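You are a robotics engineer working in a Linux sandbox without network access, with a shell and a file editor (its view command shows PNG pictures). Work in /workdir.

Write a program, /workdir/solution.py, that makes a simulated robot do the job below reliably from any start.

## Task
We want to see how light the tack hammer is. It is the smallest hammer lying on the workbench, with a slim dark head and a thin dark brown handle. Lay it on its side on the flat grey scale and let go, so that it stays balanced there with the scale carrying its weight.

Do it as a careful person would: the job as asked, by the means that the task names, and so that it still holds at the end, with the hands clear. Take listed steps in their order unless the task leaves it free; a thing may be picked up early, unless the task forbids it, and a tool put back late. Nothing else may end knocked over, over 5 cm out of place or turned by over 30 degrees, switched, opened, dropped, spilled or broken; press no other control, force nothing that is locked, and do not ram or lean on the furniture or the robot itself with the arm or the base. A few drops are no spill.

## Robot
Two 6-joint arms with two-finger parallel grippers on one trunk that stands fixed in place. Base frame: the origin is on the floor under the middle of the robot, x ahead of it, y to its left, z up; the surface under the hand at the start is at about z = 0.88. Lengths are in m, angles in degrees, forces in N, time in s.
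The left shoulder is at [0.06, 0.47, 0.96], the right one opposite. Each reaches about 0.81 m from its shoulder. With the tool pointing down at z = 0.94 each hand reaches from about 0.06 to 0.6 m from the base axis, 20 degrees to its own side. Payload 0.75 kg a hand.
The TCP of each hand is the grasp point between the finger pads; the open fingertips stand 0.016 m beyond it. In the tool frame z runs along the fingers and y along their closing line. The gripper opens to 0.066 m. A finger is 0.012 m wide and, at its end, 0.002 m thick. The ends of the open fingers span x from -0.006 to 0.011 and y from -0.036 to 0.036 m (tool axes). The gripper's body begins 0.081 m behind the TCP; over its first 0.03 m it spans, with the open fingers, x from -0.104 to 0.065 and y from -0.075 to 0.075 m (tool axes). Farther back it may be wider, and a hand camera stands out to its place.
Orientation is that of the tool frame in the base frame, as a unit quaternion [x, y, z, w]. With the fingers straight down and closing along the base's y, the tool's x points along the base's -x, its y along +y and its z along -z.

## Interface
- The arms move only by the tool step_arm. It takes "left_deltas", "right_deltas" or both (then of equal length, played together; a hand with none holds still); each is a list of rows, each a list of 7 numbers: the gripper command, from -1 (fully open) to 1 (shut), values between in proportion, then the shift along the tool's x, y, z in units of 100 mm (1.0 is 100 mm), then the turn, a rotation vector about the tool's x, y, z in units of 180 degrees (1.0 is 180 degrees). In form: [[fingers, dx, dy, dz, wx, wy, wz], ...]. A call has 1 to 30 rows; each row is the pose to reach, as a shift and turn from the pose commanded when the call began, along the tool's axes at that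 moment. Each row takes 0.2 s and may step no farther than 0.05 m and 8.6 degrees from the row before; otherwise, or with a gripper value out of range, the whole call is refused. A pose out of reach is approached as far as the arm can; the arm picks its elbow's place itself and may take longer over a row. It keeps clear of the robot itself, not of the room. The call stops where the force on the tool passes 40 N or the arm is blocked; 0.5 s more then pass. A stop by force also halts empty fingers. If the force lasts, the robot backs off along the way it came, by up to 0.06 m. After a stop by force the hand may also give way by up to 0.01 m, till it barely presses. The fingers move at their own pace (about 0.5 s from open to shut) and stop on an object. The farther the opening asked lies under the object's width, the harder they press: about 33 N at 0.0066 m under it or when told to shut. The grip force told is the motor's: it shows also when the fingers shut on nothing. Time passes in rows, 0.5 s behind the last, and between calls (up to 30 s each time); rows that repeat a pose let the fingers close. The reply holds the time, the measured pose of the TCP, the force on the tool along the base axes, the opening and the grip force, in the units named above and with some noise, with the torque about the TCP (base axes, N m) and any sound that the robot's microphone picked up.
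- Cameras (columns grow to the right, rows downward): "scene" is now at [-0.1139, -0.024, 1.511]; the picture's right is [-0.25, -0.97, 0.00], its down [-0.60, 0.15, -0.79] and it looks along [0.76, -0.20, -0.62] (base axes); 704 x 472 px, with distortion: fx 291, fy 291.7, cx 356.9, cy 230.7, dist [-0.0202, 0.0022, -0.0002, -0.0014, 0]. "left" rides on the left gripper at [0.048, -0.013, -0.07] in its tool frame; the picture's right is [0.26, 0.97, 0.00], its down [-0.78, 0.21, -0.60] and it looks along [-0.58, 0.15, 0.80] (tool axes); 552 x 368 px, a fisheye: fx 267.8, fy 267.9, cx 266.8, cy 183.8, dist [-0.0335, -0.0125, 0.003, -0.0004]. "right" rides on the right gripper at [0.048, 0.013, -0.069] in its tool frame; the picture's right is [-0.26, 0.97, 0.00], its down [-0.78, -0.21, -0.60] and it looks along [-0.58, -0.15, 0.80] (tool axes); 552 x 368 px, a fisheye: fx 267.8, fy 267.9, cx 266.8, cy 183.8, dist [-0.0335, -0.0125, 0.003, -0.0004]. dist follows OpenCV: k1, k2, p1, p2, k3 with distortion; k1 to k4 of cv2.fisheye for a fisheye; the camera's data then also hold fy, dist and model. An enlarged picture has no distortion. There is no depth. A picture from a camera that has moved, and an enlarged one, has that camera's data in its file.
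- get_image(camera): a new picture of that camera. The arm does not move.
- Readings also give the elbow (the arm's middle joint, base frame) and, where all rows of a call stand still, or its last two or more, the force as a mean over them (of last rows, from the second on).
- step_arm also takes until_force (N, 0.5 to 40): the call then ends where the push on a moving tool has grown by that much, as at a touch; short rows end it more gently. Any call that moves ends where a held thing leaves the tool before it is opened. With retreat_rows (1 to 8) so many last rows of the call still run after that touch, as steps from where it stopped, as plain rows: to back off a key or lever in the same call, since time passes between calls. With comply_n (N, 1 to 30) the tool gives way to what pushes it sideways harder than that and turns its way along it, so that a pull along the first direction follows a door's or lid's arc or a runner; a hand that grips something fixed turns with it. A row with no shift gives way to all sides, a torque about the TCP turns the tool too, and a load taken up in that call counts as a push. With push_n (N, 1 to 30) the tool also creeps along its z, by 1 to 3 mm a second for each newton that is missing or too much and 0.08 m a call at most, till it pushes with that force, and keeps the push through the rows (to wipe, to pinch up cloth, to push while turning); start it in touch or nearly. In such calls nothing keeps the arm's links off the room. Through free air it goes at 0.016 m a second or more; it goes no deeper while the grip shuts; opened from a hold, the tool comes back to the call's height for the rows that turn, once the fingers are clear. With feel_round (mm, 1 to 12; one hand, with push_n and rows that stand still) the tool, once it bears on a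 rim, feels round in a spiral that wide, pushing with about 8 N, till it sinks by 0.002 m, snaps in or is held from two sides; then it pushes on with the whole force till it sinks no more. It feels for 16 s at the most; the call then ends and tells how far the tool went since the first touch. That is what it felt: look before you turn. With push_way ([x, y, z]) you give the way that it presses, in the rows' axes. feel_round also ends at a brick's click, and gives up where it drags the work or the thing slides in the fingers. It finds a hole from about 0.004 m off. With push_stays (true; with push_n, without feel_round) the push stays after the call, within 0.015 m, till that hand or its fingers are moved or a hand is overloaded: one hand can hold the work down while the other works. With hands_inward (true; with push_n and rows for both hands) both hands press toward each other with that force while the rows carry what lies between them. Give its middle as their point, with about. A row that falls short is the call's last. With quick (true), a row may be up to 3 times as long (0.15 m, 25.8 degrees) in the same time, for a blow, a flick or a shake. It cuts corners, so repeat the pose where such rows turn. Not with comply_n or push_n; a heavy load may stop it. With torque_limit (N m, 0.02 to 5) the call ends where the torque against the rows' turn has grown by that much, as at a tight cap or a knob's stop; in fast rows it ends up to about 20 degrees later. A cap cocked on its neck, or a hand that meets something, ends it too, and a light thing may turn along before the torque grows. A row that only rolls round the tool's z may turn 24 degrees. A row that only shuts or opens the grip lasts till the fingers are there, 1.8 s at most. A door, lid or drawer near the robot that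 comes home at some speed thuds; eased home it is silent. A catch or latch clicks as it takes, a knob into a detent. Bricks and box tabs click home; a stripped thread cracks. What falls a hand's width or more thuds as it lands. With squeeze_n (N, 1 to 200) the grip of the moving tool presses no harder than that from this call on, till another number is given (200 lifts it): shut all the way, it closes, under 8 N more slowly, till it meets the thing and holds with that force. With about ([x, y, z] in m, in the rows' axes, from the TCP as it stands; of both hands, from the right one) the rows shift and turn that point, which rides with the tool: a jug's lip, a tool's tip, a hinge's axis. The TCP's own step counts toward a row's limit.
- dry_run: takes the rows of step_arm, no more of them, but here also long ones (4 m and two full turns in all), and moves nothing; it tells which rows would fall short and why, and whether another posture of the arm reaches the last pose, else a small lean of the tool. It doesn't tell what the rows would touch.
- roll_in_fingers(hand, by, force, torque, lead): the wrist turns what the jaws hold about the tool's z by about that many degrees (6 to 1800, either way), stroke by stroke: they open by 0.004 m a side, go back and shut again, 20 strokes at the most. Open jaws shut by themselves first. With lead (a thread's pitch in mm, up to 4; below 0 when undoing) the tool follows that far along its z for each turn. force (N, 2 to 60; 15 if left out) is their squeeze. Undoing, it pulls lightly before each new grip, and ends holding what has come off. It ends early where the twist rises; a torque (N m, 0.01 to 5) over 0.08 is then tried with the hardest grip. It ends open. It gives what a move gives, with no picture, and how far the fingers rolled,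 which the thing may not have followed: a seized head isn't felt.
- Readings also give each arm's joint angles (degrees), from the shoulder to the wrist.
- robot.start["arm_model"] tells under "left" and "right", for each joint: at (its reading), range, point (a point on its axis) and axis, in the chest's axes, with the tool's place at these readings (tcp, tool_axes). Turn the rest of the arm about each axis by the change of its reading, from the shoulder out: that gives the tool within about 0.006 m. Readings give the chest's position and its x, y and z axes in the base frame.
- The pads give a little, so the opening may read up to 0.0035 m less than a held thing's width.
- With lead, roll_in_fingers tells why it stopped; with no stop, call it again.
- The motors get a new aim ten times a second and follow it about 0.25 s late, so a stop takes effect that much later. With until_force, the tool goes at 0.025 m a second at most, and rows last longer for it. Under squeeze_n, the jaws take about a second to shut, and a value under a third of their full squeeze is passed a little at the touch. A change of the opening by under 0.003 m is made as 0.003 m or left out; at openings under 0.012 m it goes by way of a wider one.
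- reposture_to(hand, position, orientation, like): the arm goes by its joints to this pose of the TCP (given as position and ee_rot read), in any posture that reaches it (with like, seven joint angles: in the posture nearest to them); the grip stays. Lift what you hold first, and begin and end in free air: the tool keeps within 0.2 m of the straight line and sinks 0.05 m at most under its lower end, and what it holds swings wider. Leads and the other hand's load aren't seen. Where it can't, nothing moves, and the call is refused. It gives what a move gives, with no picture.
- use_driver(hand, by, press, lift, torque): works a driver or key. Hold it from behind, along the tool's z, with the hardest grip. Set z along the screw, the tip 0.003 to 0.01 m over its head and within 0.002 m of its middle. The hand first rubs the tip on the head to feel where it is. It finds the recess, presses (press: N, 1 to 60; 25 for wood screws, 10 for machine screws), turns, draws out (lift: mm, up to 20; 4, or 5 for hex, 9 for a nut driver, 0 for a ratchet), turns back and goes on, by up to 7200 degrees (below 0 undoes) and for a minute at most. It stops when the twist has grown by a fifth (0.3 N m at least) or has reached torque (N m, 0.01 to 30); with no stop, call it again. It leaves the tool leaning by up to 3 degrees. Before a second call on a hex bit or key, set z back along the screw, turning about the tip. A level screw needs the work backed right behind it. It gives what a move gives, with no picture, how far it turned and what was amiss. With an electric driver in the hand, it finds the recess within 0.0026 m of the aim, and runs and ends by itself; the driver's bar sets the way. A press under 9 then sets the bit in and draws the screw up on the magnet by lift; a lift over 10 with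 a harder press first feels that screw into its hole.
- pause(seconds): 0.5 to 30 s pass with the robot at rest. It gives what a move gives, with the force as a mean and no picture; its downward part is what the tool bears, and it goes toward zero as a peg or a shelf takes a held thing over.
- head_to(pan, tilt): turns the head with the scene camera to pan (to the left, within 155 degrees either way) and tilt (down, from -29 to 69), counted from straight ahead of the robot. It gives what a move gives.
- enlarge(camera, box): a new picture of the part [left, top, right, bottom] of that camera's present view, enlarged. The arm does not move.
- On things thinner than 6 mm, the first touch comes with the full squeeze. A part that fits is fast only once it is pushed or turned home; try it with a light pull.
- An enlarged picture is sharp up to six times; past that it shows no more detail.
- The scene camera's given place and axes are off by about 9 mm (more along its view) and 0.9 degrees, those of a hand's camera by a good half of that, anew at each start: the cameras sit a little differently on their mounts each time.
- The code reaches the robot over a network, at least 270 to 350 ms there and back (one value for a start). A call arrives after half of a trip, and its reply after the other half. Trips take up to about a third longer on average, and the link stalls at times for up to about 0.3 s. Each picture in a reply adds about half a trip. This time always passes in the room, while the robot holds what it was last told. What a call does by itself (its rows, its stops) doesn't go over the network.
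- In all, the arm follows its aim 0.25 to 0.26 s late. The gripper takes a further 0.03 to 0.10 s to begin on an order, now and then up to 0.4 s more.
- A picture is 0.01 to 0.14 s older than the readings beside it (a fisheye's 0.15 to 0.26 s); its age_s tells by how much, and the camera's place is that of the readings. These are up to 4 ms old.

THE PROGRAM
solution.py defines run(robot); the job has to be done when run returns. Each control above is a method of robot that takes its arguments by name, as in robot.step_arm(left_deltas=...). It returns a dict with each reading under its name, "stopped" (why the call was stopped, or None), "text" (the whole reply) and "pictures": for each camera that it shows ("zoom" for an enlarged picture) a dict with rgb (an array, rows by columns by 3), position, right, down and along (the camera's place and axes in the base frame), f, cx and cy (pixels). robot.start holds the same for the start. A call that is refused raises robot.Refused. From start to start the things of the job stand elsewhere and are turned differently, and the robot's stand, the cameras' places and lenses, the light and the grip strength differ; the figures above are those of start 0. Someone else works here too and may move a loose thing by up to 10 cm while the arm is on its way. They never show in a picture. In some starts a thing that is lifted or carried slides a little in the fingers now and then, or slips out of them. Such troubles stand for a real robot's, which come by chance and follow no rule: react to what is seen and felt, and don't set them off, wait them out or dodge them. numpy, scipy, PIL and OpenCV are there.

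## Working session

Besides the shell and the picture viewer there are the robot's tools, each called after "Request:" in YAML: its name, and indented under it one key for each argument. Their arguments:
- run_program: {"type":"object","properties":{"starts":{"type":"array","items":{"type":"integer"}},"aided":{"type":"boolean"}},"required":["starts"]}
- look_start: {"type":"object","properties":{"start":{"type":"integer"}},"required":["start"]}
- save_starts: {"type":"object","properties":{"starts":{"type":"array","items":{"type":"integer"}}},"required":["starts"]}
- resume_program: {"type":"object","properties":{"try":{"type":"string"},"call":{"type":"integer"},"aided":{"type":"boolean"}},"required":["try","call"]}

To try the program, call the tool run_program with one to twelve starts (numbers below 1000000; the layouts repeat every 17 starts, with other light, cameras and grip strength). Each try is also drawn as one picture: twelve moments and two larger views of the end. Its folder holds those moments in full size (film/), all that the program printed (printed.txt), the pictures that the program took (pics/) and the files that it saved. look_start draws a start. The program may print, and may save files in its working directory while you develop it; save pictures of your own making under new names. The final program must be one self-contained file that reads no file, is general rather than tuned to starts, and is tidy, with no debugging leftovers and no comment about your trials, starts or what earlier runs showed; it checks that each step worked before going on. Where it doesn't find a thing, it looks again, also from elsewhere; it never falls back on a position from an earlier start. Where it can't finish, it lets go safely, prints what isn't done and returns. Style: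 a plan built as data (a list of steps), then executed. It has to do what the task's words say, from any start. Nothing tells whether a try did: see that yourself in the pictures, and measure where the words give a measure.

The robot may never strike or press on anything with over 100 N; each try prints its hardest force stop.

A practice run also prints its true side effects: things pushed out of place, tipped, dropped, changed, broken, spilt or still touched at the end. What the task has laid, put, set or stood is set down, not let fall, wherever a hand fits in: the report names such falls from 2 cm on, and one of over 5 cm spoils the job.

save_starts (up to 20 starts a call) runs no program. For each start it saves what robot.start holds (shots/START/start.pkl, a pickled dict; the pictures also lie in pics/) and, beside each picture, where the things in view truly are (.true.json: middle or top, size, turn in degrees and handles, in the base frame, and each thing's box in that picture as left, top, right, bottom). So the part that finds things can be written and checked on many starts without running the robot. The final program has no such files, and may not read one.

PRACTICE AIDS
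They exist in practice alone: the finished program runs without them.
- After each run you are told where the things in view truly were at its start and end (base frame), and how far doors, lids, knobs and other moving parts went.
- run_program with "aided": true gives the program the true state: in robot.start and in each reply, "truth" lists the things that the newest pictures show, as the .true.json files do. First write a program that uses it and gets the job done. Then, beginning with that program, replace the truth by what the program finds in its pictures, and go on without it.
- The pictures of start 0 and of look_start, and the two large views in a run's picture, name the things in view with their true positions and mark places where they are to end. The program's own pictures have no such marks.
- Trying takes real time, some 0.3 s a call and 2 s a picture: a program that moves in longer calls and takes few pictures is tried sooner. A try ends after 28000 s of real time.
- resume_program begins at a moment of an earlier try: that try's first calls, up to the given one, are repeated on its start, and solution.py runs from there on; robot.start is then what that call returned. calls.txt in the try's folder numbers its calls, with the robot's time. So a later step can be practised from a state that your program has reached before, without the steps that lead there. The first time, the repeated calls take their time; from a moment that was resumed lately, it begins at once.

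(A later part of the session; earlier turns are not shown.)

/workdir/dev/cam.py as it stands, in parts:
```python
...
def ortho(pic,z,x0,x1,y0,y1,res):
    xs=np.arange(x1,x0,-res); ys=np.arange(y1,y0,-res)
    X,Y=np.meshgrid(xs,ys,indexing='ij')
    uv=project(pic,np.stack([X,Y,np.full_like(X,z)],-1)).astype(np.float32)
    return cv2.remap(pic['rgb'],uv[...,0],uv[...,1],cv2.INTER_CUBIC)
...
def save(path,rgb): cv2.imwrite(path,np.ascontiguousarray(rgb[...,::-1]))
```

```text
set t=67.3 n=1 pos=[0.3799 0.0688 0.897 ] err=[ 0.3 -0.1  2.9] rerr= F=[0.3, -3.0, 11.1] w=0.017 gf=33.4 stop=None pics=[]
relieve t=68.4 n=1 pos=[0.3798 0.0689 0.8971] err=[-0.1  0.1 -6.9] rerr= F=[-4.7, 10.5, 0.3] w=0.017 gf=33.0 stop=None pics=[]
{'name': 'tack hammer', 'centre': [0.449, 0.086, 0.89], 'size': [0.085, 0.02, 0.244], 'yaw': -74.0, 'tilt': 90, 'foot_top_z': [0.879, 0.901]}
jaws 70.5 [0.3791 0.0677 0.8976] 0.0525 0.0 [0.7, -3.2, 3.8] None
up t=72.4 n=5 pos=[0.3801 0.069  0.9748] err=[  1.    1.3 -22.8] rerr= F=[0.7, -2.1, -6.4] w=0.053 gf=0.1 stop=None pics=[]
parkL t=75.3 n=10 pos=[0.2817 0.4217 1.0834] err=[1.7 1.7 3.4] rerr=[-2.177  -0.5729  0.    ] F=[8.8, -2.6, 2.4] w=0.053 gf=0.0 stop=None pics=[]
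{'name': 'tack hammer', 'centre': [0.45, 0.085, 0.89], 'size': [0.085, 0.02, 0.244], 'yaw': -74.0, 'tilt': 90, 'foot_top_z': [0.878, 0.902]}

start 13: the program ran to its end; ended at 61 s after 54 calls; force stops 0; side effects: none; picture: runs/003_start13/film.png
truly, at the start (base frame, m): tack hammer middle [0.542, 0.123, 0.89], turned -90.0 degrees; bench scale middle [0.441, -0.03, 0.889], turned -86.0 degrees; bench scale tare button middle [0.359, -0.091, 0.899], slid to -0.0 (shut 0.0, open 0.002); tack tray middle [0.56, 0.7, 0.891], turned -90.0 degrees; gripping tool drawer middle [0.479, 0.69, 0.746], slid to 0.0 (shut 0.0, open 0.36); finishing tool drawer middle [0.479, -0.31, 0.746], slid to 0.0 (shut 0.0, open 0.36); dowel middle [0.674, 0.713, 0.889], turned 89.0 degrees; dowel middle [0.674, 0.659, 0.889], turned 99.0 degrees; dowel tray middle [0.68, 0.7, 0.891], turned -90.0 degrees; dowel middle [0.686, 0.74, 0.889], turned 84.0 degrees; dowel middle [0.686, 0.686, 0.889], turned 94.0 degrees; oil dish middle [0.395, -0.515, 0.894], turned -90.0 degrees
truly, at the end (base frame, m): tack hammer middle [0.475, -0.075, 0.907], turned -141.0 degrees; bench scale middle [0.441, -0.03, 0.889], turned -86.0 degrees; oil dish middle [0.395, -0.515, 0.894], turned -90.0 degrees; sanding block middle [0.305, -0.61, 0.895], turned -78.0 degrees; steel bench block middle [0.485, -0.63, 0.892], turned -84.0 degrees; bench scale tare button middle [0.359, -0.09, 0.899], slid to -0.0 (shut 0.0, open 0.002); vice jaw middle [0.235, -0.8, 0.949], slid to 0.0 (shut 0.0, open 0.08); finishing tool drawer middle [0.479, -0.31, 0.746], slid to 0.0 (shut 0.0, open 0.36); vice screw bar middle [0.16, -0.8, 0.926], turned to 0.0 degrees (shut 0.0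, open 200.0); tack tray middle [0.56, 0.7, 0.891], turned -90.0 degrees
truly, parts that move: bench scale tare button slides from 0 (shut) to 2 (open) mm: -0 at the start, -0 to -0 on the way, -0 at the end; gripping tool drawer slides from 0 (shut) to 360 (open) mm: 0 at the start, 0 to 0 on the way, 0 at the end; finishing tool drawer slides from 0 (shut) to 360 (open) mm: 0 at the start, 0 to 0 on the way, 0 at the end; vice jaw slides from 0 (shut) to 80 (open) mm: 0 at the start, 0 to 0 on the way, 0 at the end; measuring tool drawer slides from 0 (shut) to 360 (open) mm: 0 at the start, 0 to 0 on the way, 0 at the end; vice screw bar turns from 0 (shut) to 200 (open) degrees: 0 at the start, 0 to 0 on the way, 0 at the end
0158  0.9435] err=[-0.2 -1.1  2.4] rerr= F=[-7.6, 11.2, -0.8] w=0.0169 gf=32.8 stop=None pics=[]
set t=39.6 n=1 pos=[ 0.4283 -0.0167  0.9426] err=[ 0.6 -0.9  2.1] rerr= F=[-3.8, 5.2, 0.8] w=0.0169 gf=33.2 stop=None pics=[]
set t=40.6 n=1 pos=[ 0.4289 -0.0177  0.9404] err=[ 0.6 -1.   0.8] rerr= F=[-0.8, 2.2, 2.9] w=0.0169 gf=32.9 stop=None pics=[]
set t=41.7 n=1 pos=[ 0.4294 -0.0185  0.9392] err=[ 0.5 -0.8  1.8] rerr= F=[2.4, -2.4, 5.3] w=0.0169 gf=33.4 stop=None pics=[]
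set t=42.7 n=1 pos=[ 0.43   -0.0191  0.9364] err=[ 0.6 -0.6  0.2] rerr= F=[3.9, -3.7, 6.0] w=0.0169 gf=32.9 stop=None pics=[]
set t=43.7 n=1 pos=[ 0.4298 -0.019   0.9335] err=[-0.2  0.1  0.1] rerr= F=[5.1, -4.7, 4.3] w=0.0169 gf=32.9 stop=None pics=[]
set t=44.7 n=1 pos=[ 0.4299 -0.0193  0.9298] err=[ 0.1 -0.3 -0.7] rerr= F=[3.4, -4.9, 5.8] w=0.0169 gf=32.9 stop=None pics=[]
set t=45.8 n=1 pos=[ 0.4296 -0.0192  0.9269] err=[-0.3  0.1  0.1] rerr= F=[4.6, -5.1, 4.1] w=0.0169 gf=33.5 stop=None pics=[]
set t=46.8 n=1 pos=[ 0.4297 -0.0189  0.9238] err=[ 0.1  0.3 -0.1] rerr= F=[4.7, -3.8, 5.2] w=0.0169 gf=33.0 stop=None pics=[]
set t=47.8 n=1 pos=[ 0.4294 -0.0189  0.921 ] err=[-0.3  0.   0.2] rerr= F=[3.3, -3.7, 5.2] w=0.0169 gf=32.9 stop=None pics=[]
set t=48.8 n=1 pos=[ 0.4291 -0.0186  0.9177] err=[-0.3  0.3 -0.3] rerr= F=[3.6, -4.1, 5.1] w=0.0169 gf=33.1 stop=None pics=[]
set t=49.8 n=1 pos=[ 0.4295 -0.0195  0.9177] err=[ 0.4 -0.9  3. ] rerr= F=[3.7, -4.4, 6.7] w=0.0169 gf=32.6 stop=None pics=[]
set t=50.8 n=1 pos=[ 0.4299 -0.0197  0.916 ] err=[ 0.4 -0.2  1.3] rerr= F=[4.4, -4.5, 7.8] w=0.0172 gf=33.0 stop=None pics=[]
set t=51.8 n=1 pos=[ 0.4299 -0.02    0.9149] err=[ 0.  -0.3  1.9] rerr= F=[3.9, -4.8, 9.0] w=0.0169 gf=33.2 stop=None pics=[]
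relieve t=52.9 n=1 pos=[ 0.4297 -0.0197  0.9149] err=[-0.2  0.3 -7. ] rerr= F=[-7.5, 10.3, -0.4] w=0.0169 gf=33.0 stop=None pics=[]
{'name': 'tack hammer', 'centre': [0.475, -0.075, 0.907], 'size': [0.085, 0.02, 0.244], 'yaw': -141.0, 'tilt': 90, 'foot_top_z': [0.896, 0.918]}
jaws 54.8 [ 0.4232 -0.0246  0.9155] 0.0528 0.2 [-2.0, -1.6, 4.8] None
up t=56.8 n=6 pos=[ 0.4285 -0.0203  0.9867] err=[  5.3   4.3 -28.8] rerr= F=[-2.6, 3.4, -9.2] w=0.053 gf=0.1 stop=None pics=[]
parkL t=60.0 n=12 pos=[0.2827 0.4214 1.0866] err=[2.7 1.4 6.6] rerr=[-2.7496 -1.2602 -0.1146] F=[11.5, -2.9, 6.2] w=0.053 gf=0.0 stop=None pics=[]
{'name': 'tack hammer', 'centre': [0.475, -0.075, 0.907], 'size': [0.085, 0.02, 0.244], 'yaw': -141.0, 'tilt': 90, 'foot_top_z': [0.895, 0.92]}

start 14: the program ran to its end; ended at 60 s after 52 calls; force stops 0; side effects: none; picture: runs/003_start14/film.png
truly, at the start (base frame, m): tack hammer middle [0.542, 0.173, 0.89], turned -90.0 degrees; bench scale middle [0.416, -0.029, 0.889], turned 1.0 degrees; bench scale tare button middle [0.473, -0.114, 0.899], slid to -0.0 (shut 0.0, open 0.002); measuring tool drawer middle [0.479, 0.24, 0.746], slid to 0.0 (shut 0.0, open 0.36); finishing tool drawer middle [0.479, -0.26, 0.746], slid to 0.0 (shut 0.0, open 0.36); oil dish middle [0.395, -0.465, 0.894], turned -90.0 degrees; started spike middle [0.77, 0.16, 0.991], turned -90.0 degrees; half-driven nail middle [0.77, 0.32, 0.97], turned -90.0 degrees; started dowel middle [0.77, 0.045, 0.977], turned -90.0 degrees
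truly, at the end (base frame, m): tack hammer middle [0.452, -0.073, 0.909], turned -145.0 degrees; bench scale middle [0.416, -0.029, 0.889], turned 1.0 degrees; oil dish middle [0.395, -0.465, 0.894], turned -90.0 degrees; sanding block middle [0.305, -0.56, 0.895], turned -78.0 degrees; steel bench block middle [0.485, -0.58, 0.892], turned -84.0 degrees; vice jaw middle [0.235, -0.75, 0.949], slid to 0.0 (shut 0.0, open 0.08); vice screw bar middle [0.16, -0.75, 0.926], turned to 0.0 degrees (shut 0.0, open 200.0); bench scale tare button middle [0.473, -0.114, 0.899], slid to -0.0 (shut 0.0, open 0.002); finishing tool drawer middle [0.479, -0.26, 0.746], slid to 0.0 (shut 0.0, open 0.36); measuring tool drawer middle [0.479, 0.24, 0.746], slid to 0.0 (shut 0.0, open 0.36); pine block middle [0.56, -0.73, 0.924], turned -94.0 degrees
truly, parts that move: bench scale tare button slides from 0 (shut) to 2 (open) mm: -0 at the start, -0 to 1.4 on the way, -0 at the end; measuring tool drawer slides from 0 (shut) to 360 (open) mm: 0 at the start, 0 to 0 on the way, 0 at the end; finishing tool drawer slides from 0 (shut) to 360 (open) mm: 0 at the start, 0 to 0 on the way, 0 at the end; vice jaw slides from 0 (shut) to 80 (open) mm: 0 at the start, 0 to 0 on the way, 0 at the end; vice screw bar turns from 0 (shut) to 200 (open) degrees: 0 at the start, 0 to 0 on the way, 0 at the end
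 0.94], 'size': [0.085, 0.02, 0.244], 'yaw': -145.0, 'tilt': 96, 'foot_top_z': [0.916, 0.964]}
set t=38.0 n=1 pos=[ 0.4046 -0.016   0.9452] err=[-0.1 -2.1  2.8] rerr= F=[-3.3, 5.2, 2.1] w=0.0171 gf=20.1 stop=None pics=[]
set t=39.1 n=1 pos=[ 0.4054 -0.017   0.9446] err=[ 0.8 -1.   2.4] rerr= F=[0.9, -1.1, 3.6] w=0.0171 gf=20.4 stop=None pics=[]
set t=40.2 n=1 pos=[ 0.4055 -0.0174  0.9424] err=[ 0.1 -0.4  0.8] rerr= F=[2.4, -3.2, 5.9] w=0.0171 gf=20.4 stop=None pics=[]
set t=41.3 n=1 pos=[ 0.4055 -0.0175  0.9396] err=[ 0.  -0.1  0.2] rerr= F=[1.5, -2.4, 4.1] w=0.0171 gf=19.8 stop=None pics=[]
set t=42.3 n=1 pos=[ 0.4049 -0.0165  0.9366] err=[-0.6  1.   0. ] rerr= F=[1.0, -2.3, 4.3] w=0.0171 gf=20.3 stop=None pics=[]
set t=43.3 n=1 pos=[ 0.4053 -0.0168  0.9335] err=[ 0.4 -0.3 -0.1] rerr= F=[1.2, -3.6, 4.7] w=0.0171 gf=19.9 stop=None pics=[]
set t=44.4 n=1 pos=[ 0.4055 -0.0169  0.9304] err=[ 0.2 -0.1 -0.1] rerr= F=[1.0, -3.2, 5.0] w=0.0171 gf=19.9 stop=None pics=[]
set t=45.6 n=1 pos=[ 0.4058 -0.0177  0.927 ] err=[ 0.3 -0.8 -0.4] rerr= F=[1.6, -3.4, 5.6] w=0.0171 gf=19.9 stop=None pics=[]
set t=46.6 n=1 pos=[ 0.4061 -0.0182  0.9262] err=[ 0.3 -0.5  2.2] rerr= F=[2.2, -2.2, 5.3] w=0.0171 gf=20.1 stop=None pics=[]
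set t=47.7 n=1 pos=[ 0.4064 -0.0184  0.9245] err=[ 0.3 -0.2  1.3] rerr= F=[2.0, -3.2, 6.8] w=0.0171 gf=19.9 stop=None pics=[]
set t=48.8 n=1 pos=[ 0.4063 -0.0182  0.9214] err=[-0.1  0.2 -0.1] rerr= F=[1.6, -1.7, 7.8] w=0.0171 gf=20.1 stop=None pics=[]
set t=49.9 n=1 pos=[ 0.4067 -0.0187  0.921 ] err=[ 0.4 -0.5  2.6] rerr= F=[2.5, -4.2, 9.1] w=0.0171 gf=19.9 stop=None pics=[]
set t=51.0 n=1 pos=[ 0.4068 -0.0192  0.9212] err=[ 0.1 -0.5  3.2] rerr= F=[0.1, -1.5, 10.1] w=0.0171 gf=20.0 stop=None pics=[]
relieve t=52.0 n=1 pos=[ 0.4067 -0.0192  0.921 ] err=[-0.1  0.  -7.2] rerr= F=[-5.0, 6.1, 2.1] w=0.0171 gf=19.9 stop=None pics=[]
{'name': 'tack hammer', 'centre': [0.453, -0.072, 0.908], 'size': [0.085, 0.02, 0.244], 'yaw': -145.0, 'tilt': 90, 'foot_top_z': [0.897, 0.918]}
jaws 54.5 [ 0.407  -0.0187  0.921 ] 0.0532 0.1 [-2.8, 6.4, -2.1] None
up t=56.5 n=6 pos=[ 0.406  -0.0178  0.9906] err=[ -1.    0.9 -30.4] rerr= F=[0.5, -0.8, -8.3] w=0.0532 gf=0.1 stop=None pics=[]
parkL t=59.8 n=12 pos=[0.2821 0.4213 1.0859] err=[2.1 1.3 5.9] rerr=[-2.5205 -1.0311  0.    ] F=[10.8, -2.3, 5.8] w=0.0532 gf=0.0 stop=None pics=[]
{'name': 'tack hammer', 'centre': [0.452, -0.073, 0.909], 'size': [0.085, 0.02, 0.244], 'yaw': -145.0, 'tilt': 91, 'foot_top_z': [0.896, 0.922]}

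start 15: the program ran to its end; ended at 66 s after 56 calls; force stops 0; side effects: none; picture: runs/003_start15/film.png
truly, at the start (base frame, m): tack hammer middle [0.592, 0.123, 0.89], turned -90.0 degrees; bench scale middle [0.38, -0.077, 0.889], turned -142.0 degrees; bench scale tare button middle [0.284, -0.043, 0.899], slid to -0.0 (shut 0.0, open 0.002); measuring tool drawer middle [0.529, 0.19, 0.746], slid to 0.0 (shut 0.0, open 0.36); finishing tool drawer middle [0.529, -0.31, 0.746], slid to 0.0 (shut 0.0, open 0.36); oil dish middle [0.445, -0.515, 0.894], turned -90.0 degrees
truly, at the end (base frame, m): tack hammer middle [0.404, -0.129, 0.907], turned -154.0 degrees; bench scale middle [0.379, -0.077, 0.889], turned -142.0 degrees; oil dish middle [0.445, -0.515, 0.894], turned -90.0 degrees; sanding block middle [0.355, -0.61, 0.895], turned -78.0 degrees; steel bench block middle [0.535, -0.63, 0.892], turned -84.0 degrees; vice jaw middle [0.285, -0.8, 0.949], slid to 0.0 (shut 0.0, open 0.08); vice screw bar middle [0.21, -0.8, 0.926], turned to 0.0 degrees (shut 0.0, open 200.0); bench scale tare button middle [0.283, -0.044, 0.899], slid to -0.0 (shut 0.0, open 0.002); finishing tool drawer middle [0.529, -0.31, 0.746], slid to 0.0 (shut 0.0, open 0.36)
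truly, parts that move: bench scale tare button slides from 0 (shut) to 2 (open) mm: -0 at the start, -0 to -0 on the way, -0 at the end; measuring tool drawer slides from 0 (shut) to 360 (open) mm: 0 at the start, 0 to 0 on the way, 0 at the end; finishing tool drawer slides from 0 (shut) to 360 (open) mm: 0 at the start, 0 to 0 on the way, 0 at the end; vice jaw slides from 0 (shut) to 80 (open) mm: 0 at the start, 0 to 0 on the way, 0 at the end; vice screw bar turns from 0 (shut) to 200 (open) degrees: 0 at the start, 0 to 0 on the way, 0 at the end
3716 -0.0637  0.9497] err=[ 0.1 -0.5  0.2] rerr= F=[0.8, -2.7, 4.3] w=0.0172 gf=28.7 stop=None pics=[]
set t=43.5 n=1 pos=[ 0.371  -0.0632  0.9461] err=[-0.6  0.5 -0.6] rerr= F=[2.1, -2.4, 4.3] w=0.0172 gf=29.0 stop=None pics=[]
set t=44.6 n=1 pos=[ 0.3715 -0.0635  0.9437] err=[ 0.5 -0.3  0.6] rerr= F=[1.3, -2.6, 4.4] w=0.0172 gf=29.0 stop=None pics=[]
set t=45.7 n=1 pos=[ 0.3709 -0.063   0.9407] err=[-0.6  0.5  0. ] rerr= F=[1.9, -1.1, 4.4] w=0.0172 gf=29.8 stop=None pics=[]
set t=46.8 n=1 pos=[ 0.3712 -0.0637  0.9379] err=[ 0.3 -0.7  0.2] rerr= F=[0.2, -2.7, 4.4] w=0.0172 gf=28.8 stop=None pics=[]
set t=47.9 n=1 pos=[ 0.3712 -0.0638  0.9357] err=[ 0.  -0.1  0.8] rerr= F=[2.0, -1.8, 4.3] w=0.0172 gf=29.0 stop=None pics=[]
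set t=48.9 n=1 pos=[ 0.371  -0.0635  0.9318] err=[-0.2  0.3 -0.9] rerr= F=[1.6, -2.0, 4.8] w=0.0172 gf=28.9 stop=None pics=[]
set t=50.0 n=1 pos=[ 0.3707 -0.0634  0.9289] err=[-0.3  0.1  0.1] rerr= F=[2.0, -2.9, 4.9] w=0.0172 gf=29.0 stop=None pics=[]
set t=51.1 n=1 pos=[ 0.3708 -0.0638  0.9263] err=[ 0.1 -0.4  0.4] rerr= F=[2.2, -1.6, 4.5] w=0.0172 gf=29.0 stop=None pics=[]
set t=52.2 n=1 pos=[ 0.3707 -0.0634  0.9226] err=[-0.1  0.4 -0.7] rerr= F=[1.9, -2.6, 3.8] w=0.0172 gf=29.2 stop=None pics=[]
set t=53.3 n=1 pos=[ 0.3707 -0.0637  0.9201] err=[ 0.  -0.3  0.5] rerr= F=[2.4, -1.8, 4.6] w=0.0172 gf=29.0 stop=None pics=[]
set t=54.4 n=1 pos=[ 0.3705 -0.0637  0.919 ] err=[-0.2  0.   1.9] rerr= F=[-2.1, 1.5, 6.3] w=0.0172 gf=28.5 stop=None pics=[]
set t=55.4 n=1 pos=[ 0.3707 -0.0641  0.9185] err=[ 0.2 -0.4  2.5] rerr= F=[2.0, -2.2, 7.7] w=0.0172 gf=29.3 stop=None pics=[]
set t=56.5 n=1 pos=[ 0.3712 -0.0649  0.9182] err=[ 0.5 -0.8  2.7] rerr= F=[1.0, -1.6, 8.1] w=0.0172 gf=28.5 stop=None pics=[]
relieve t=57.5 n=1 pos=[ 0.3711 -0.0649  0.9182] err=[-0.1  0.  -7. ] rerr= F=[-2.0, 4.3, 1.3] w=0.0172 gf=29.1 stop=None pics=[]
{'name': 'tack hammer', 'centre': [0.405, -0.129, 0.907], 'size': [0.085, 0.02, 0.244], 'yaw': -154.0, 'tilt': 90, 'foot_top_z': [0.895, 0.92]}
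jaws 59.5 [ 0.3789 -0.0607  0.9193] 0.0526 0.0 [2.9, 1.5, 3.9] None
up t=61.5 n=6 pos=[ 0.3716 -0.0637  0.9894] err=[ -7.3  -3.  -29.9] rerr= F=[0.9, -1.1, -8.0] w=0.053 gf=0.0 stop=None pics=[]
parkL t=65.0 n=13 pos=[0.2806 0.42   1.0825] err=[0.6 0.  2.5] rerr=[-2.8642 -0.5728 -0.2291] F=[7.2, -1.2, 0.2] w=0.053 gf=0.1 stop=None pics=[]
{'name': 'tack hammer', 'centre': [0.404, -0.129, 0.907], 'size': [0.085, 0.02, 0.244], 'yaw': -154.0, 'tilt': 90, 'foot_top_z': [0.895, 0.92]}

start 16: the program ran to its end; ended at 63 s after 58 calls; force stops 0; side effects: none; picture: runs/003_start16/film.png
truly, at the start (base frame, m): tack hammer middle [0.542, 0.173, 0.89], turned -90.0 degrees; bench scale middle [0.307, -0.179, 0.889], turned -175.0 degrees; bench scale tare button middle [0.244, -0.099, 0.899], slid to -0.0 (shut 0.0, open 0.002); tack tray middle [0.56, 0.75, 0.891], turned -90.0 degrees; gripping tool drawer middle [0.479, 0.74, 0.746], slid to 0.0 (shut 0.0, open 0.36); finishing tool drawer middle [0.479, -0.26, 0.746], slid to 0.0 (shut 0.0, open 0.36); oil dish middle [0.395, -0.465, 0.894], turned -90.0 degrees; dowel middle [0.674, 0.709, 0.889], turned 99.0 degrees; dowel middle [0.674, 0.763, 0.889], turned 89.0 degrees; dowel tray middle [0.68, 0.75, 0.891], turned -90.0 degrees; dowel middle [0.686, 0.736, 0.889], turned 94.0 degrees; dowel middle [0.686, 0.79, 0.889], turned 84.0 degrees; sanding block middle [0.305, -0.56, 0.895], turned -78.0 degrees
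truly, at the end (base frame, m): tack hammer middle [0.447, 0.106, 0.89], turned -68.0 degrees; bench scale middle [0.307, -0.179, 0.889], turned -175.0 degrees; oil dish middle [0.395, -0.465, 0.894], turned -90.0 degrees; sanding block middle [0.305, -0.56, 0.895], turned -78.0 degrees; steel bench block middle [0.485, -0.58, 0.892], turned -84.0 degrees; vice jaw middle [0.235, -0.75, 0.949], slid to 0.0 (shut 0.0, open 0.08); bench scale tare button middle [0.244, -0.099, 0.899], slid to -0.0 (shut 0.0, open 0.002); vice screw bar middle [0.16, -0.75, 0.926], turned to 0.0 degrees (shut 0.0, open 200.0); finishing tool drawer middle [0.479, -0.26, 0.746], slid to 0.0 (shut 0.0, open 0.36); measuring tool drawer middle [0.479, 0.24, 0.746], slid to 0.0 (shut 0.0, open 0.36); pine block middle [0.56, -0.73, 0.924], turned -94.0 degrees
truly, parts that move: bench scale tare button slides from 0 (shut) to 2 (open) mm: -0 at the start, -0 to -0 on the way, -0 at the end; gripping tool drawer slides from 0 (shut) to 360 (open) mm: 0 at the start, 0 to 0 on the way, 0 at the end; finishing tool drawer slides from 0 (shut) to 360 (open) mm: 0 at the start, 0 to 0 on the way, 0 at the end; vice jaw slides from 0 (shut) to 80 (open) mm: 0 at the start, 0 to 0 on the way, 0 at the end; measuring tool drawer slides from 0 (shut) to 360 (open) mm: 0 at the start, 0 to 0 on the way, 0 at the end; vice screw bar turns from 0 (shut) to 200 (open) degrees: 0 at the start, 0 to 0 on the way, 0 at the end
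1.9, -4.2, 5.4] w=0.017 gf=32.7 stop=None pics=[]
set t=41.6 n=1 pos=[0.3804 0.0679 0.933 ] err=[-0.6  0.6  0.1] rerr= F=[1.8, -2.6, 5.0] w=0.017 gf=32.5 stop=None pics=[]
set t=42.6 n=1 pos=[0.3807 0.0675 0.9296] err=[ 0.3 -0.4 -0.4] rerr= F=[2.4, -3.5, 3.4] w=0.017 gf=32.9 stop=None pics=[]
set t=43.7 n=1 pos=[0.3809 0.0669 0.926 ] err=[ 0.2 -0.6 -0.6] rerr= F=[2.1, -3.8, 4.9] w=0.017 gf=33.0 stop=None pics=[]
set t=44.7 n=1 pos=[0.381  0.0671 0.9231] err=[0.1 0.2 0.1] rerr= F=[2.6, -3.0, 4.3] w=0.017 gf=33.0 stop=None pics=[]
set t=45.7 n=1 pos=[0.3812 0.0672 0.9202] err=[0.2 0.1 0.1] rerr= F=[2.1, -3.9, 4.6] w=0.017 gf=32.7 stop=None pics=[]
set t=46.8 n=1 pos=[0.381  0.0668 0.9175] err=[-0.2 -0.4  0.3] rerr= F=[2.6, -3.9, 4.7] w=0.017 gf=32.9 stop=None pics=[]
set t=47.8 n=1 pos=[0.3811 0.067  0.9144] err=[ 0.1  0.2 -0.1] rerr= F=[2.4, -3.9, 5.2] w=0.017 gf=33.3 stop=None pics=[]
set t=48.8 n=1 pos=[0.3813 0.0669 0.9115] err=[ 0.2 -0.1  0.1] rerr= F=[1.5, -3.7, 4.5] w=0.017 gf=33.6 stop=None pics=[]
set t=49.9 n=1 pos=[0.3808 0.0672 0.9087] err=[-0.5  0.3  0.2] rerr= F=[2.1, -4.5, 5.2] w=0.017 gf=33.1 stop=None pics=[]
set t=50.9 n=1 pos=[0.3808 0.0675 0.906 ] err=[0.  0.3 0.3] rerr= F=[2.6, -4.2, 4.7] w=0.017 gf=32.6 stop=None pics=[]
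set t=51.9 n=1 pos=[0.3809 0.0668 0.9028] err=[ 0.1 -0.7 -0.2] rerr= F=[1.8, -3.6, 4.3] w=0.017 gf=32.9 stop=None pics=[]
set t=53.0 n=1 pos=[0.3812 0.0664 0.9014] err=[ 0.3 -0.4  1.6] rerr= F=[1.2, -3.9, 6.9] w=0.017 gf=32.8 stop=None pics=[]
set t=54.0 n=1 pos=[0.3814 0.0663 0.9011] err=[ 0.2 -0.1  2.7] rerr= F=[5.7, -11.8, 14.4] w=0.017 gf=32.9 stop=None pics=[]
set t=55.0 n=1 pos=[0.3816 0.0662 0.9011] err=[ 0.2 -0.1  3. ] rerr= F=[3.8, -10.7, 15.9] w=0.017 gf=33.1 stop=None pics=[]
relieve t=56.0 n=1 pos=[0.3815 0.0662 0.9011] err=[-0.1  0.  -7. ] rerr= F=[1.7, -3.7, 5.8] w=0.017 gf=33.0 stop=None pics=[]
{'name': 'tack hammer', 'centre': [0.447, 0.107, 0.89], 'size': [0.085, 0.02, 0.244], 'yaw': -68.0, 'tilt': 90, 'foot_top_z': [0.879, 0.9]}
jaws 57.9 [0.3816 0.0666 0.9005] 0.0531 1.1 [3.0, -6.3, 3.8] None
up t=59.7 n=5 pos=[0.3818 0.0655 0.9794] err=[  0.2  -1.1 -21.1] rerr= F=[-2.4, 1.3, -7.7] w=0.0529 gf=0.1 stop=None pics=[]
parkL t=62.6 n=10 pos=[0.2819 0.4216 1.0834] err=[1.9 1.6 3.4] rerr=[-2.0624 -0.9166  0.3437] F=[10.2, -2.5, 3.5] w=0.0529 gf=0.2 stop=None pics=[]
{'name': 'tack hammer', 'centre': [0.447, 0.106, 0.89], 'size': [0.085, 0.02, 0.244], 'yaw': -68.0, 'tilt': 90, 'foot_top_z': [0.878, 0.902]}
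```

```bash
cd /workdir; cat > dev/cmd.py <<'E'
import sys,pickle,numpy as np
from scipy.spatial.transform import Rotation as Rot
np.set_printoptions(precision=1, suppress=True, linewidth=200, floatmode='fixed')
def trace(path,h='left'):
    log=pickle.load(open(path,'rb')); s=log[0][2]
    p=np.array(s[h+'_position']); r=Rot.from_quat(s[h+'_ee_rot']); out=[]
    for i,(n,k,rep) in enumerate(log):
        if n=='step_arm' and h+'_deltas' in k:
            row=np.array(k[h+'_deltas'][-1]); d=r.apply(row[1:4]/10); p=p+d; r=r*Rot.from_rotvec(row[4:]*np.pi)
            out.append((i,d,p,np.array(rep[h+'_position']),rep,(Rot.from_quat(rep[h+'_ee_rot'])*r.inv()).as_rotvec(degrees=True)))
    return out
if __name__=='__main__':
    for i,d,p,m,rep,w in trace(sys.argv[1])[int(sys.argv[2]):int(sys.argv[3])]:
        print(i,'d',d*1000,'z',round(m[2]*1000,1),'m-c',(m-p)*1000,w,'F',rep['left_ft_force'],rep['left_joint angles'][1],rep['left_joint angles'][3],rep['left_joint angles'][5])
E
python3 dev/cmd.py runs/003_start10/log.pkl 0 45; echo; python3 dev/cmd.py runs/003_start2/log.pkl 12 36; grep -h -E '^tilt|^contact' runs/003_start*/printed.txt | paste - -
```

```text
2 d [ -79.4 -256.3   41.8] z 1076.5 m-c [ 2.0 -0.1 -4.1] [0.5 0.1 0.1] F [11.5, -2.1, 4.8] -24.7 111.1 93.8
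6 d [ 167.1 -360.1  -90.2] z 984.2 m-c [-0.5  5.6 -6.2] [1.5 0.2 0.0] F [-13.2, 19.3, -6.3] 31.5 62.2 72.5
9 d [ 22.3   3.4 -42.4] z 946.1 m-c [-0.5  4.3 -1.8] [ 1.2 -0.6 -0.1] F [4.1, -4.9, 6.4] 34.3 64.9 65.3
11 d [ 47.8   2.2 -13.7] z 925.8 m-c [-2.0  4.5 -8.5] [ 1.5 -0.4  0.2] F [-18.7, 20.7, -5.1] 43.2 52.7 68.2
12 d [ 1.5 -0.3 -9.8] z 919.7 m-c [-0.5  2.1 -4.8] [ 1.4 -0.4  0.0] F [4.8, -6.7, 4.7] 43.9 52.6 67.0
14 d [-0.0 -0.1 -3.0] z 915.7 m-c [-0.5  2.5 -5.8] [ 1.3 -0.4 -0.2] F [7.2, -8.3, 6.9] 43.9 53.4 66.2
15 d [-0.0 -0.1 -3.0] z 915.7 m-c [ 0.1  2.0 -2.8] [ 1.2 -0.5 -0.3] F [0.9, -2.5, 5.8] 43.9 53.4 65.9
16 d [-0.0 -0.1 -3.0] z 913.4 m-c [ 0.4  2.0 -2.1] [ 1.0 -0.5 -0.3] F [3.8, -5.5, 6.7] 44.0 53.6 65.5
17 d [-0.0 -0.1 -3.0] z 910.1 m-c [ 0.2  2.0 -2.4] [ 1.1 -0.5 -0.2] F [5.0, -6.0, 6.1] 44.2 54.0 65.1
18 d [-0.0 -0.1 -3.0] z 906.2 m-c [ 0.2  2.3 -3.3] [ 1.3 -0.5 -0.2] F [-2.8, 1.9, 4.6] 44.5 54.2 64.8
19 d [-0.0 -0.1 -3.0] z 904.3 m-c [ 0.8  1.9 -2.2] [ 1.0 -0.5 -0.3] F [3.7, -3.9, 5.4] 44.5 54.5 64.3
20 d [-0.0 -0.1 -3.0] z 901.3 m-c [ 0.7  2.4 -2.2] [ 1.1 -0.6 -0.2] F [3.8, -4.3, 6.5] 44.6 55.0 63.7
21 d [-0.0 -0.1 -3.0] z 899.0 m-c [ 0.7  2.2 -1.5] [ 1.1 -0.6 -0.2] F [5.1, -6.0, 8.0] 44.7 55.2 63.4
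22 d [-0.0 -0.1 -3.0] z 898.7 m-c [0.8 2.2 1.2] [ 1.2 -1.0 -0.4] F [10.8, -14.7, 12.8] 44.7 55.3 63.3
23 d [-0.1 -0.1 -3.0] z 898.7 m-c [0.9 2.2 4.2] [ 1.3 -1.1 -0.2] F [4.4, -7.9, 15.9] 44.7 55.4 63.2
24 d [0.1 0.2 7.0] z 898.8 m-c [ 0.5  2.0 -2.7] [ 1.4 -1.0 -0.4] F [-17.4, 16.6, 2.4] 44.7 55.4 63.3
25 d [0.0 0.0 0.0] z 898.3 m-c [ 2.0  4.8 -3.2] [ 1.5 -0.4  0.0] F [-9.6, 10.4, 3.5] 44.8 55.0 63.8
27 d [-19.7   1.2  45.1] z 911.7 m-c [  1.0   3.6 -34.9] [ 3.4  1.5 -0.0] F [11.7, -12.6, -5.9] 42.7 55.9 68.1
28 d [-0.2  1.9 31.5] z 943.2 m-c [  1.1   1.7 -34.9] [3.3 1.7 0.0] F [10.5, -11.8, -5.6] 39.5 56.0 68.5
30 d [-39.9   0.1  -1.2] z 946.8 m-c [  1.7   0.2 -30.2] [ 2.8  1.2 -0.0] F [17.0, -22.0, -1.7] 34.9 63.6 68.9
31 d [-40.5   1.4  -4.5] z 944.5 m-c [  1.9  -1.3 -28.0] [ 3.0  1.2 -0.1] F [15.9, -21.1, -2.9] 32.2 68.7 71.8
32 d [-40.2   1.7  -2.1] z 943.3 m-c [  1.1  -0.4 -27.1] [ 2.9  0.8 -0.0] F [13.2, -20.7, -3.0] 29.1 74.3 73.7
35 d [ 0.0 -0.1 -3.0] z 943.5 m-c [  0.3   0.1 -23.9] [3.0 0.6 0.0] F [9.8, -18.3, -1.5] 29.0 74.4 73.9
36 d [ 0.0 -0.2 -3.0] z 942.1 m-c [  0.3   0.3 -22.3] [2.8 0.5 0.1] F [10.6, -18.4, -0.8] 29.0 74.7 73.5
37 d [ 0.0 -0.1 -3.0] z 940.8 m-c [  0.7   0.3 -20.6] [2.7 0.4 0.1] F [9.3, -17.7, 1.0] 29.0 75.1 73.0
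38 d [ 0.0 -0.1 -3.0] z 939.2 m-c [  0.3   0.5 -19.2] [2.5 0.4 0.2] F [9.1, -16.8, 0.5] 29.0 75.4 72.7
39 d [ 0.0 -0.1 -3.0] z 938.1 m-c [  0.4   0.2 -17.3] [2.2 0.2 0.1] F [8.0, -13.7, 1.3] 28.9 75.6 72.2
40 d [ 0.0 -0.1 -3.0] z 935.5 m-c [  0.3   0.9 -16.9] [2.3 0.1 0.1] F [7.2, -13.3, 1.0] 28.9 76.2 71.7
41 d [ 0.0 -0.1 -3.0] z 933.4 m-c [  0.0   1.2 -16.0] [2.1 0.1 0.1] F [4.5, -10.2, -0.3] 28.9 76.6 71.1
42 d [ 0.0 -0.1 -3.0] z 933.2 m-c [  0.5   1.4 -13.2] [2.0 0.0 0.0] F [3.4, -7.5, 1.8] 28.9 76.7 71.0
43 d [ 0.0 -0.1 -3.0] z 931.9 m-c [  0.6   1.4 -11.5] [ 1.9  0.1 -0.0] F [4.6, -10.7, 2.5] 28.9 76.9 70.6
44 d [ 0.0 -0.1 -3.0] z 929.7 m-c [  0.3   1.7 -10.7] [1.9 0.1 0.1] F [4.2, -11.2, 2.4] 28.9 77.4 70.1
45 d [ 0.0 -0.1 -3.0] z 928.9 m-c [ 0.1  1.5 -8.5] [1.7 0.1 0.0] F [3.4, -8.2, 2.8] 28.9 77.5 69.9
46 d [-0.0  0.2  7.0] z 928.8 m-c [  0.3   2.5 -15.6] [2.0 0.3 0.0] F [0.6, 0.7, -3.4] 28.9 77.5 70.2
48 d [0.0 0.0 0.0] z 929.0 m-c [  0.0   3.0 -15.4] [2.2 0.2 0.2] F [-0.7, 1.6, -3.7] 28.9 77.5 70.4
49 d [-0.3  3.9 99.9] z 1015.4 m-c [ -0.3  -0.0 -28.9] [3.4 0.8 0.2] F [0.1, 2.3, -9.6] 26.9 64.1 85.7
50 d [-97.0 349.8  42.6] z 1085.1 m-c [ 2.1 -3.4 -1.8] [ 0.9 -0.4  0.4] F [13.7, -3.9, 6.7] -25.5 110.1 94.0

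21 d [-0.0  0.0 -3.0] z 900.8 m-c [ 1.1 -1.6 11.0] [-0.6 -0.4  0.2] F [-1.0, -0.9, 12.4] 24.6 89.0 51.6
22 d [-0.0  0.0 -3.0] z 900.7 m-c [ 1.3 -1.7 13.9] [-0.7 -0.6  0.3] F [-1.1, -1.4, 16.5] 24.6 89.0 51.4
23 d [ 0.1 -0.1  7.0] z 900.7 m-c [ 0.9 -1.6  6.9] [-0.5 -0.5 -0.0] F [-10.5, 9.8, 3.6] 24.6 89.0 51.6
24 d [0.0 0.0 0.0] z 900.0 m-c [ 0.7 -0.2  6.2] [-0.0 -0.3 -0.1] F [-6.7, 6.7, 5.7] 24.7 89.0 51.9
26 d [-19.8  -0.0  45.1] z 921.2 m-c [  0.4   0.7 -17.7] [ 1.3  1.3 -0.1] F [12.2, -10.6, -6.0] 21.6 89.0 57.4
27 d [-0.4 -0.4 23.8] z 942.0 m-c [ -1.5   1.8 -20.7] [1.6 2.1 0.1] F [1.7, -0.6, -11.4] 19.3 88.7 58.9
29 d [-36.8 -91.8   2.2] z 963.7 m-c [-0.5  2.2 -1.2] [0.3 0.1 0.6] F [-11.6, 16.1, -5.4] 21.8 81.2 58.0
30 d [-38.3 -92.1 -19.3] z 945.5 m-c [ 1.1  1.7 -0.1] [ 0.4 -0.2  0.2] F [-11.4, 19.5, -5.7] 33.2 65.5 62.0
31 d [-37.4 -91.6   0.3] z 944.8 m-c [ 1.1 -0.8 -1.1] [ 0.6 -0.3  0.1] F [-15.6, 30.6, -8.7] 53.1 29.2 77.8
34 d [-0.0 -0.0 -3.0] z 939.0 m-c [ 0.8 -1.1 -3.9] [ 0.7 -0.1 -0.0] F [5.4, -11.4, 4.1] 53.1 30.2 77.0
35 d [-0.0 -0.0 -3.0] z 931.3 m-c [ 0.6 -0.6 -8.6] [1.1 0.1 0.0] F [7.2, -15.7, 3.8] 53.1 31.6 75.9
36 d [ 0.0 -0.1 -3.0] z 926.5 m-c [  0.5  -0.2 -10.4] [1.2 0.1 0.1] F [8.2, -17.2, 2.8] 53.1 32.6 75.2
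37 d [ 0.0 -0.1 -3.0] z 919.8 m-c [  0.3   0.5 -14.1] [1.5 0.4 0.2] F [10.4, -22.2, 3.2] 53.1 33.8 74.3
38 d [ 0.0 -0.1 -3.0] z 916.6 m-c [  0.3   0.4 -14.3] [1.5 0.4 0.2] F [10.8, -20.9, 2.6] 53.0 34.4 73.7
39 d [ 0.0 -0.1 -3.0] z 915.3 m-c [  0.4   0.6 -12.6] [1.3 0.2 0.2] F [13.3, -29.3, 6.2] 52.7 35.4 73.0
40 d [ 0.0 -0.1 -3.0] z 915.3 m-c [ 0.4  0.6 -9.6] [1.1 0.1 0.1] F [12.8, -27.7, 7.7] 52.2 36.5 72.0
41 d [ 0.0 -0.1 -3.0] z 915.4 m-c [ 0.5  0.6 -6.5] [1.0 0.1 0.1] F [11.4, -23.5, 6.9] 52.1 36.6 71.8
42 d [-0.0  0.1  7.0] z 916.4 m-c [ -0.0   1.8 -12.5] [1.2 0.3 0.1] F [-10.4, 21.3, -9.1] 52.1 36.4 72.5
44 d [0.0 0.0 0.0] z 917.9 m-c [ -0.1   1.5 -11.0] [1.1 0.2 0.1] F [-7.4, 16.3, -6.9] 52.1 36.1 72.7
45 d [ -0.3   2.0 100.0] z 980.0 m-c [ -0.0   0.2 -48.9] [ 0.1 -0.3  0.0] F [-5.8, 10.3, -1.3] 56.2 16.3 87.2
46 d [-55.9 525.1  99.0] z 1075.0 m-c [  2.6  -2.0 -52.9] [-0.8  0.4 -0.3] F [10.2, -2.9, 2.0] -24.1 110.9 93.8
tilt 25	contact [0.472  0.1188 0.8952]
tilt 25	contact [0.5207 0.0696 0.8983]
tilt 25	contact [0.519  0.0688 0.8966]
tilt 30	contact [0.4746 0.1197 0.8991]
tilt 35	contact [0.4733 0.17   0.9007]
tilt 35	contact [0.5201 0.1171 0.8974]
tilt 20	contact [0.4697 0.1685 0.9011]
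tilt 20	contact [0.4703 0.169  0.9   ]
tilt 30	contact [0.4707 0.118  0.9045]
tilt 25	contact [0.4754 0.167  0.8992]
tilt 35	contact [0.4698 0.1691 0.9   ]
tilt 35	contact [0.4731 0.1207 0.896 ]
```

```bash
cd /workdir; python3 - <<'E'
import sys; sys.path.insert(0,'dev')
from cam import *
rows=[]
for s in (2,6,14):
    log=pickle.load(open(f'runs/003_start{s}/log.pkl','rb'))
    L=[r['pictures']['left']['rgb'] for n,k,r in log if n=='get_image' and k['camera']=='left']
    rows.append(np.hstack([cv2.resize(L[i],(368,245),interpolation=cv2.INTER_AREA) for i in (0,1,2,5)]))
save('/tmp/a.png',np.vstack(rows))
rows=[]
for s in (1,14):
    log=pickle.load(open(f'runs/003_start{s}/log.pkl','rb'))
    Z=[r['pictures']['zoom'] for n,k,r in log if n=='enlarge']; print(Z[0]['rgb'].shape,Z[0]['f'])
    rows.append(np.hstack([ortho(z,0.89,0.18,0.8,-0.42,0.36,0.002) for z in Z]))
save('/tmp/b.png',np.vstack(rows))
E
```

```text
(474, 704, 3) 549.4
(474, 704, 3) 549.6
```

View /tmp/a.png

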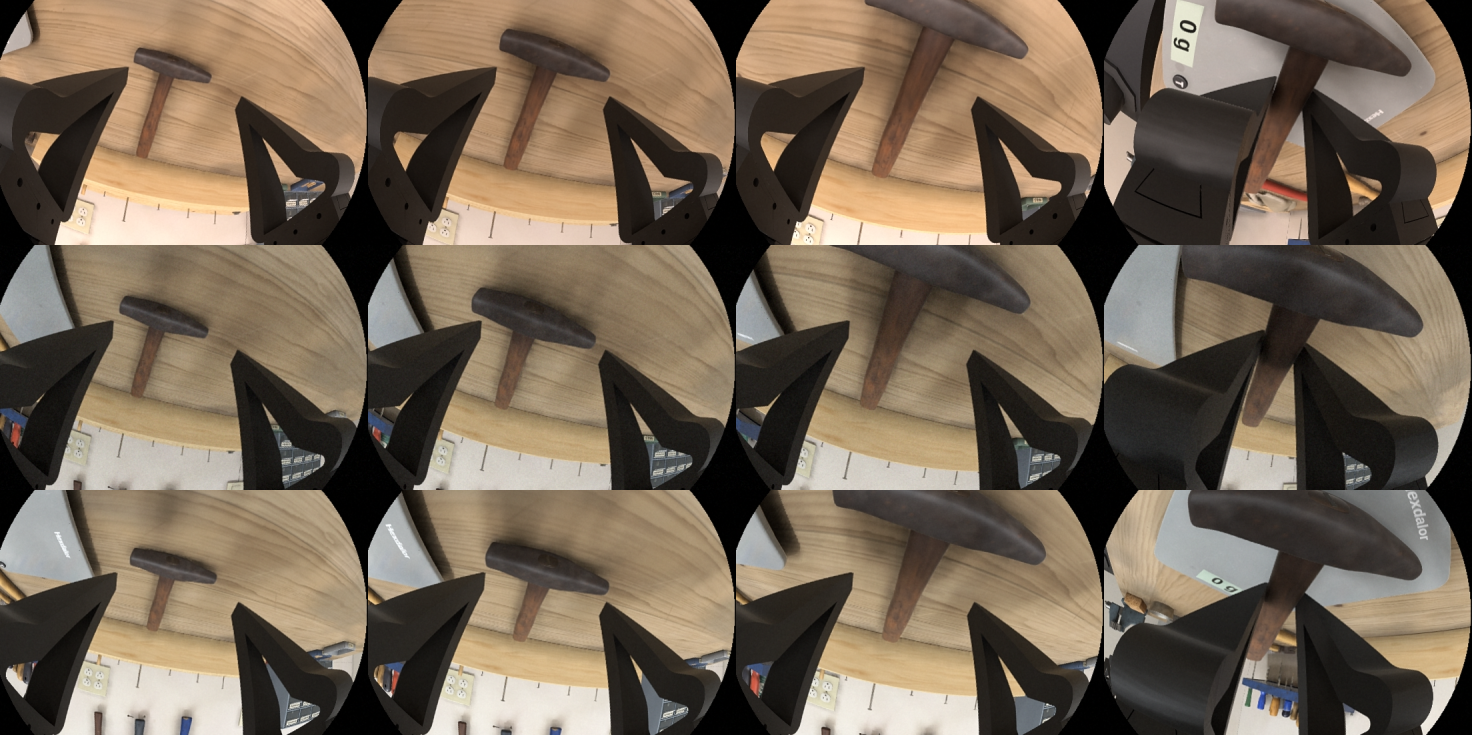

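View /tmp/b.png

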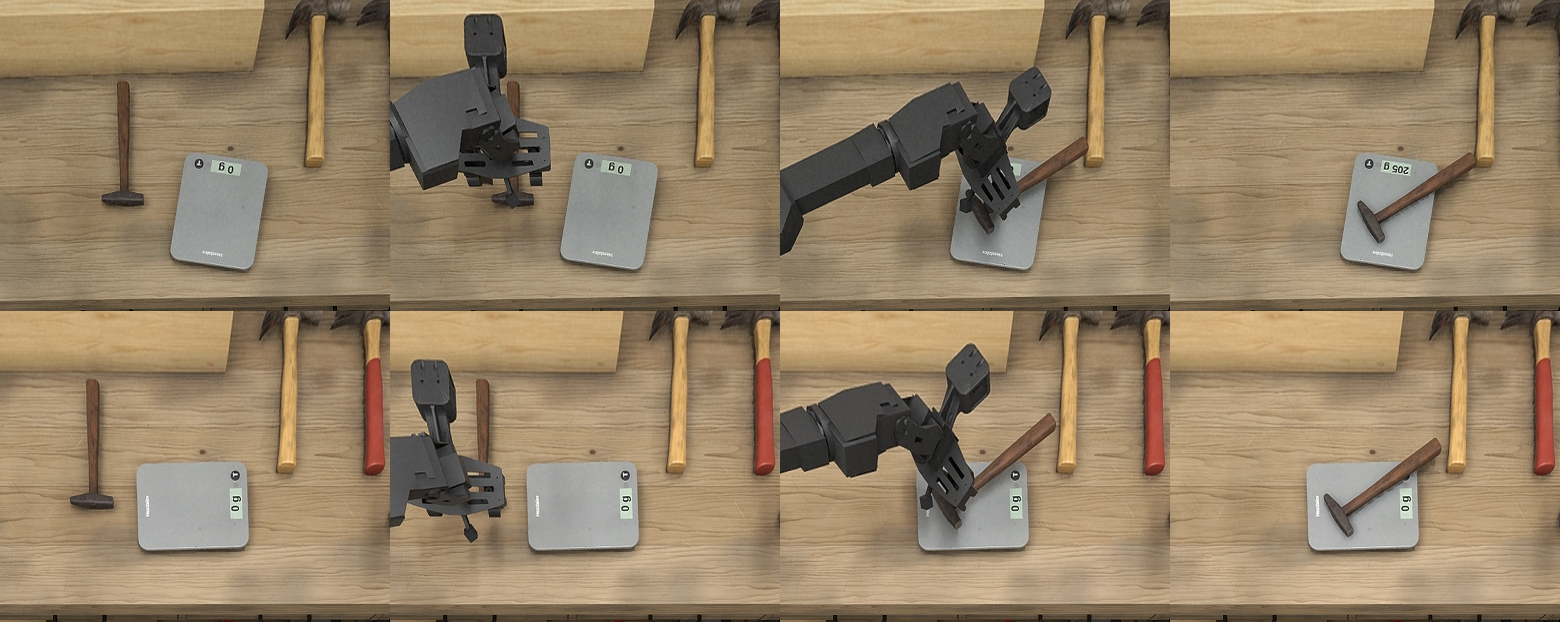

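```bash
cd /workdir; python3 - <<'E'
import sys,glob; sys.path.insert(0,'dev')
from cam import *
rows=[]
for s in (2,6,9,11):
    log=pickle.load(open(f'runs/003_start{s}/log.pkl','rb'))
    Z=[r['pictures']['zoom'] for n,k,r in log if n=='enlarge']
    im=ortho(Z[0],0.88,0.16,0.82,-0.46,0.40,0.0025)
    L=np.log(cv2.GaussianBlur(im.astype(np.float32),(0,0),1.2)+4)
    f=np.stack([L[...,0]-L[...,2],2*L[...,1]-L[...,0]-L[...,2],L[...,1]],-1)
    med=np.median(f[60:220].reshape(-1,3),0); print(s,med)
    f=f-med
    g=lambda a,k: cv2.applyColorMap(np.clip(128+a*k,0,255).astype(np.uint8),cv2.COLORMAP_JET)[...,::-1]
    rows.append(np.hstack([im,g(f[...,0],128/0.5),g(f[...,1],128/0.2),g(f[...,2],128/0.8)]))
save('/tmp/b.png',np.vstack(rows))
E
```

```text
2 [0.3812 0.0777 4.9925]
6 [0.3881 0.1157 5.0652]
9 [0.3258 0.0945 4.8493]
11 [0.4032 0.0997 5.0806]
```

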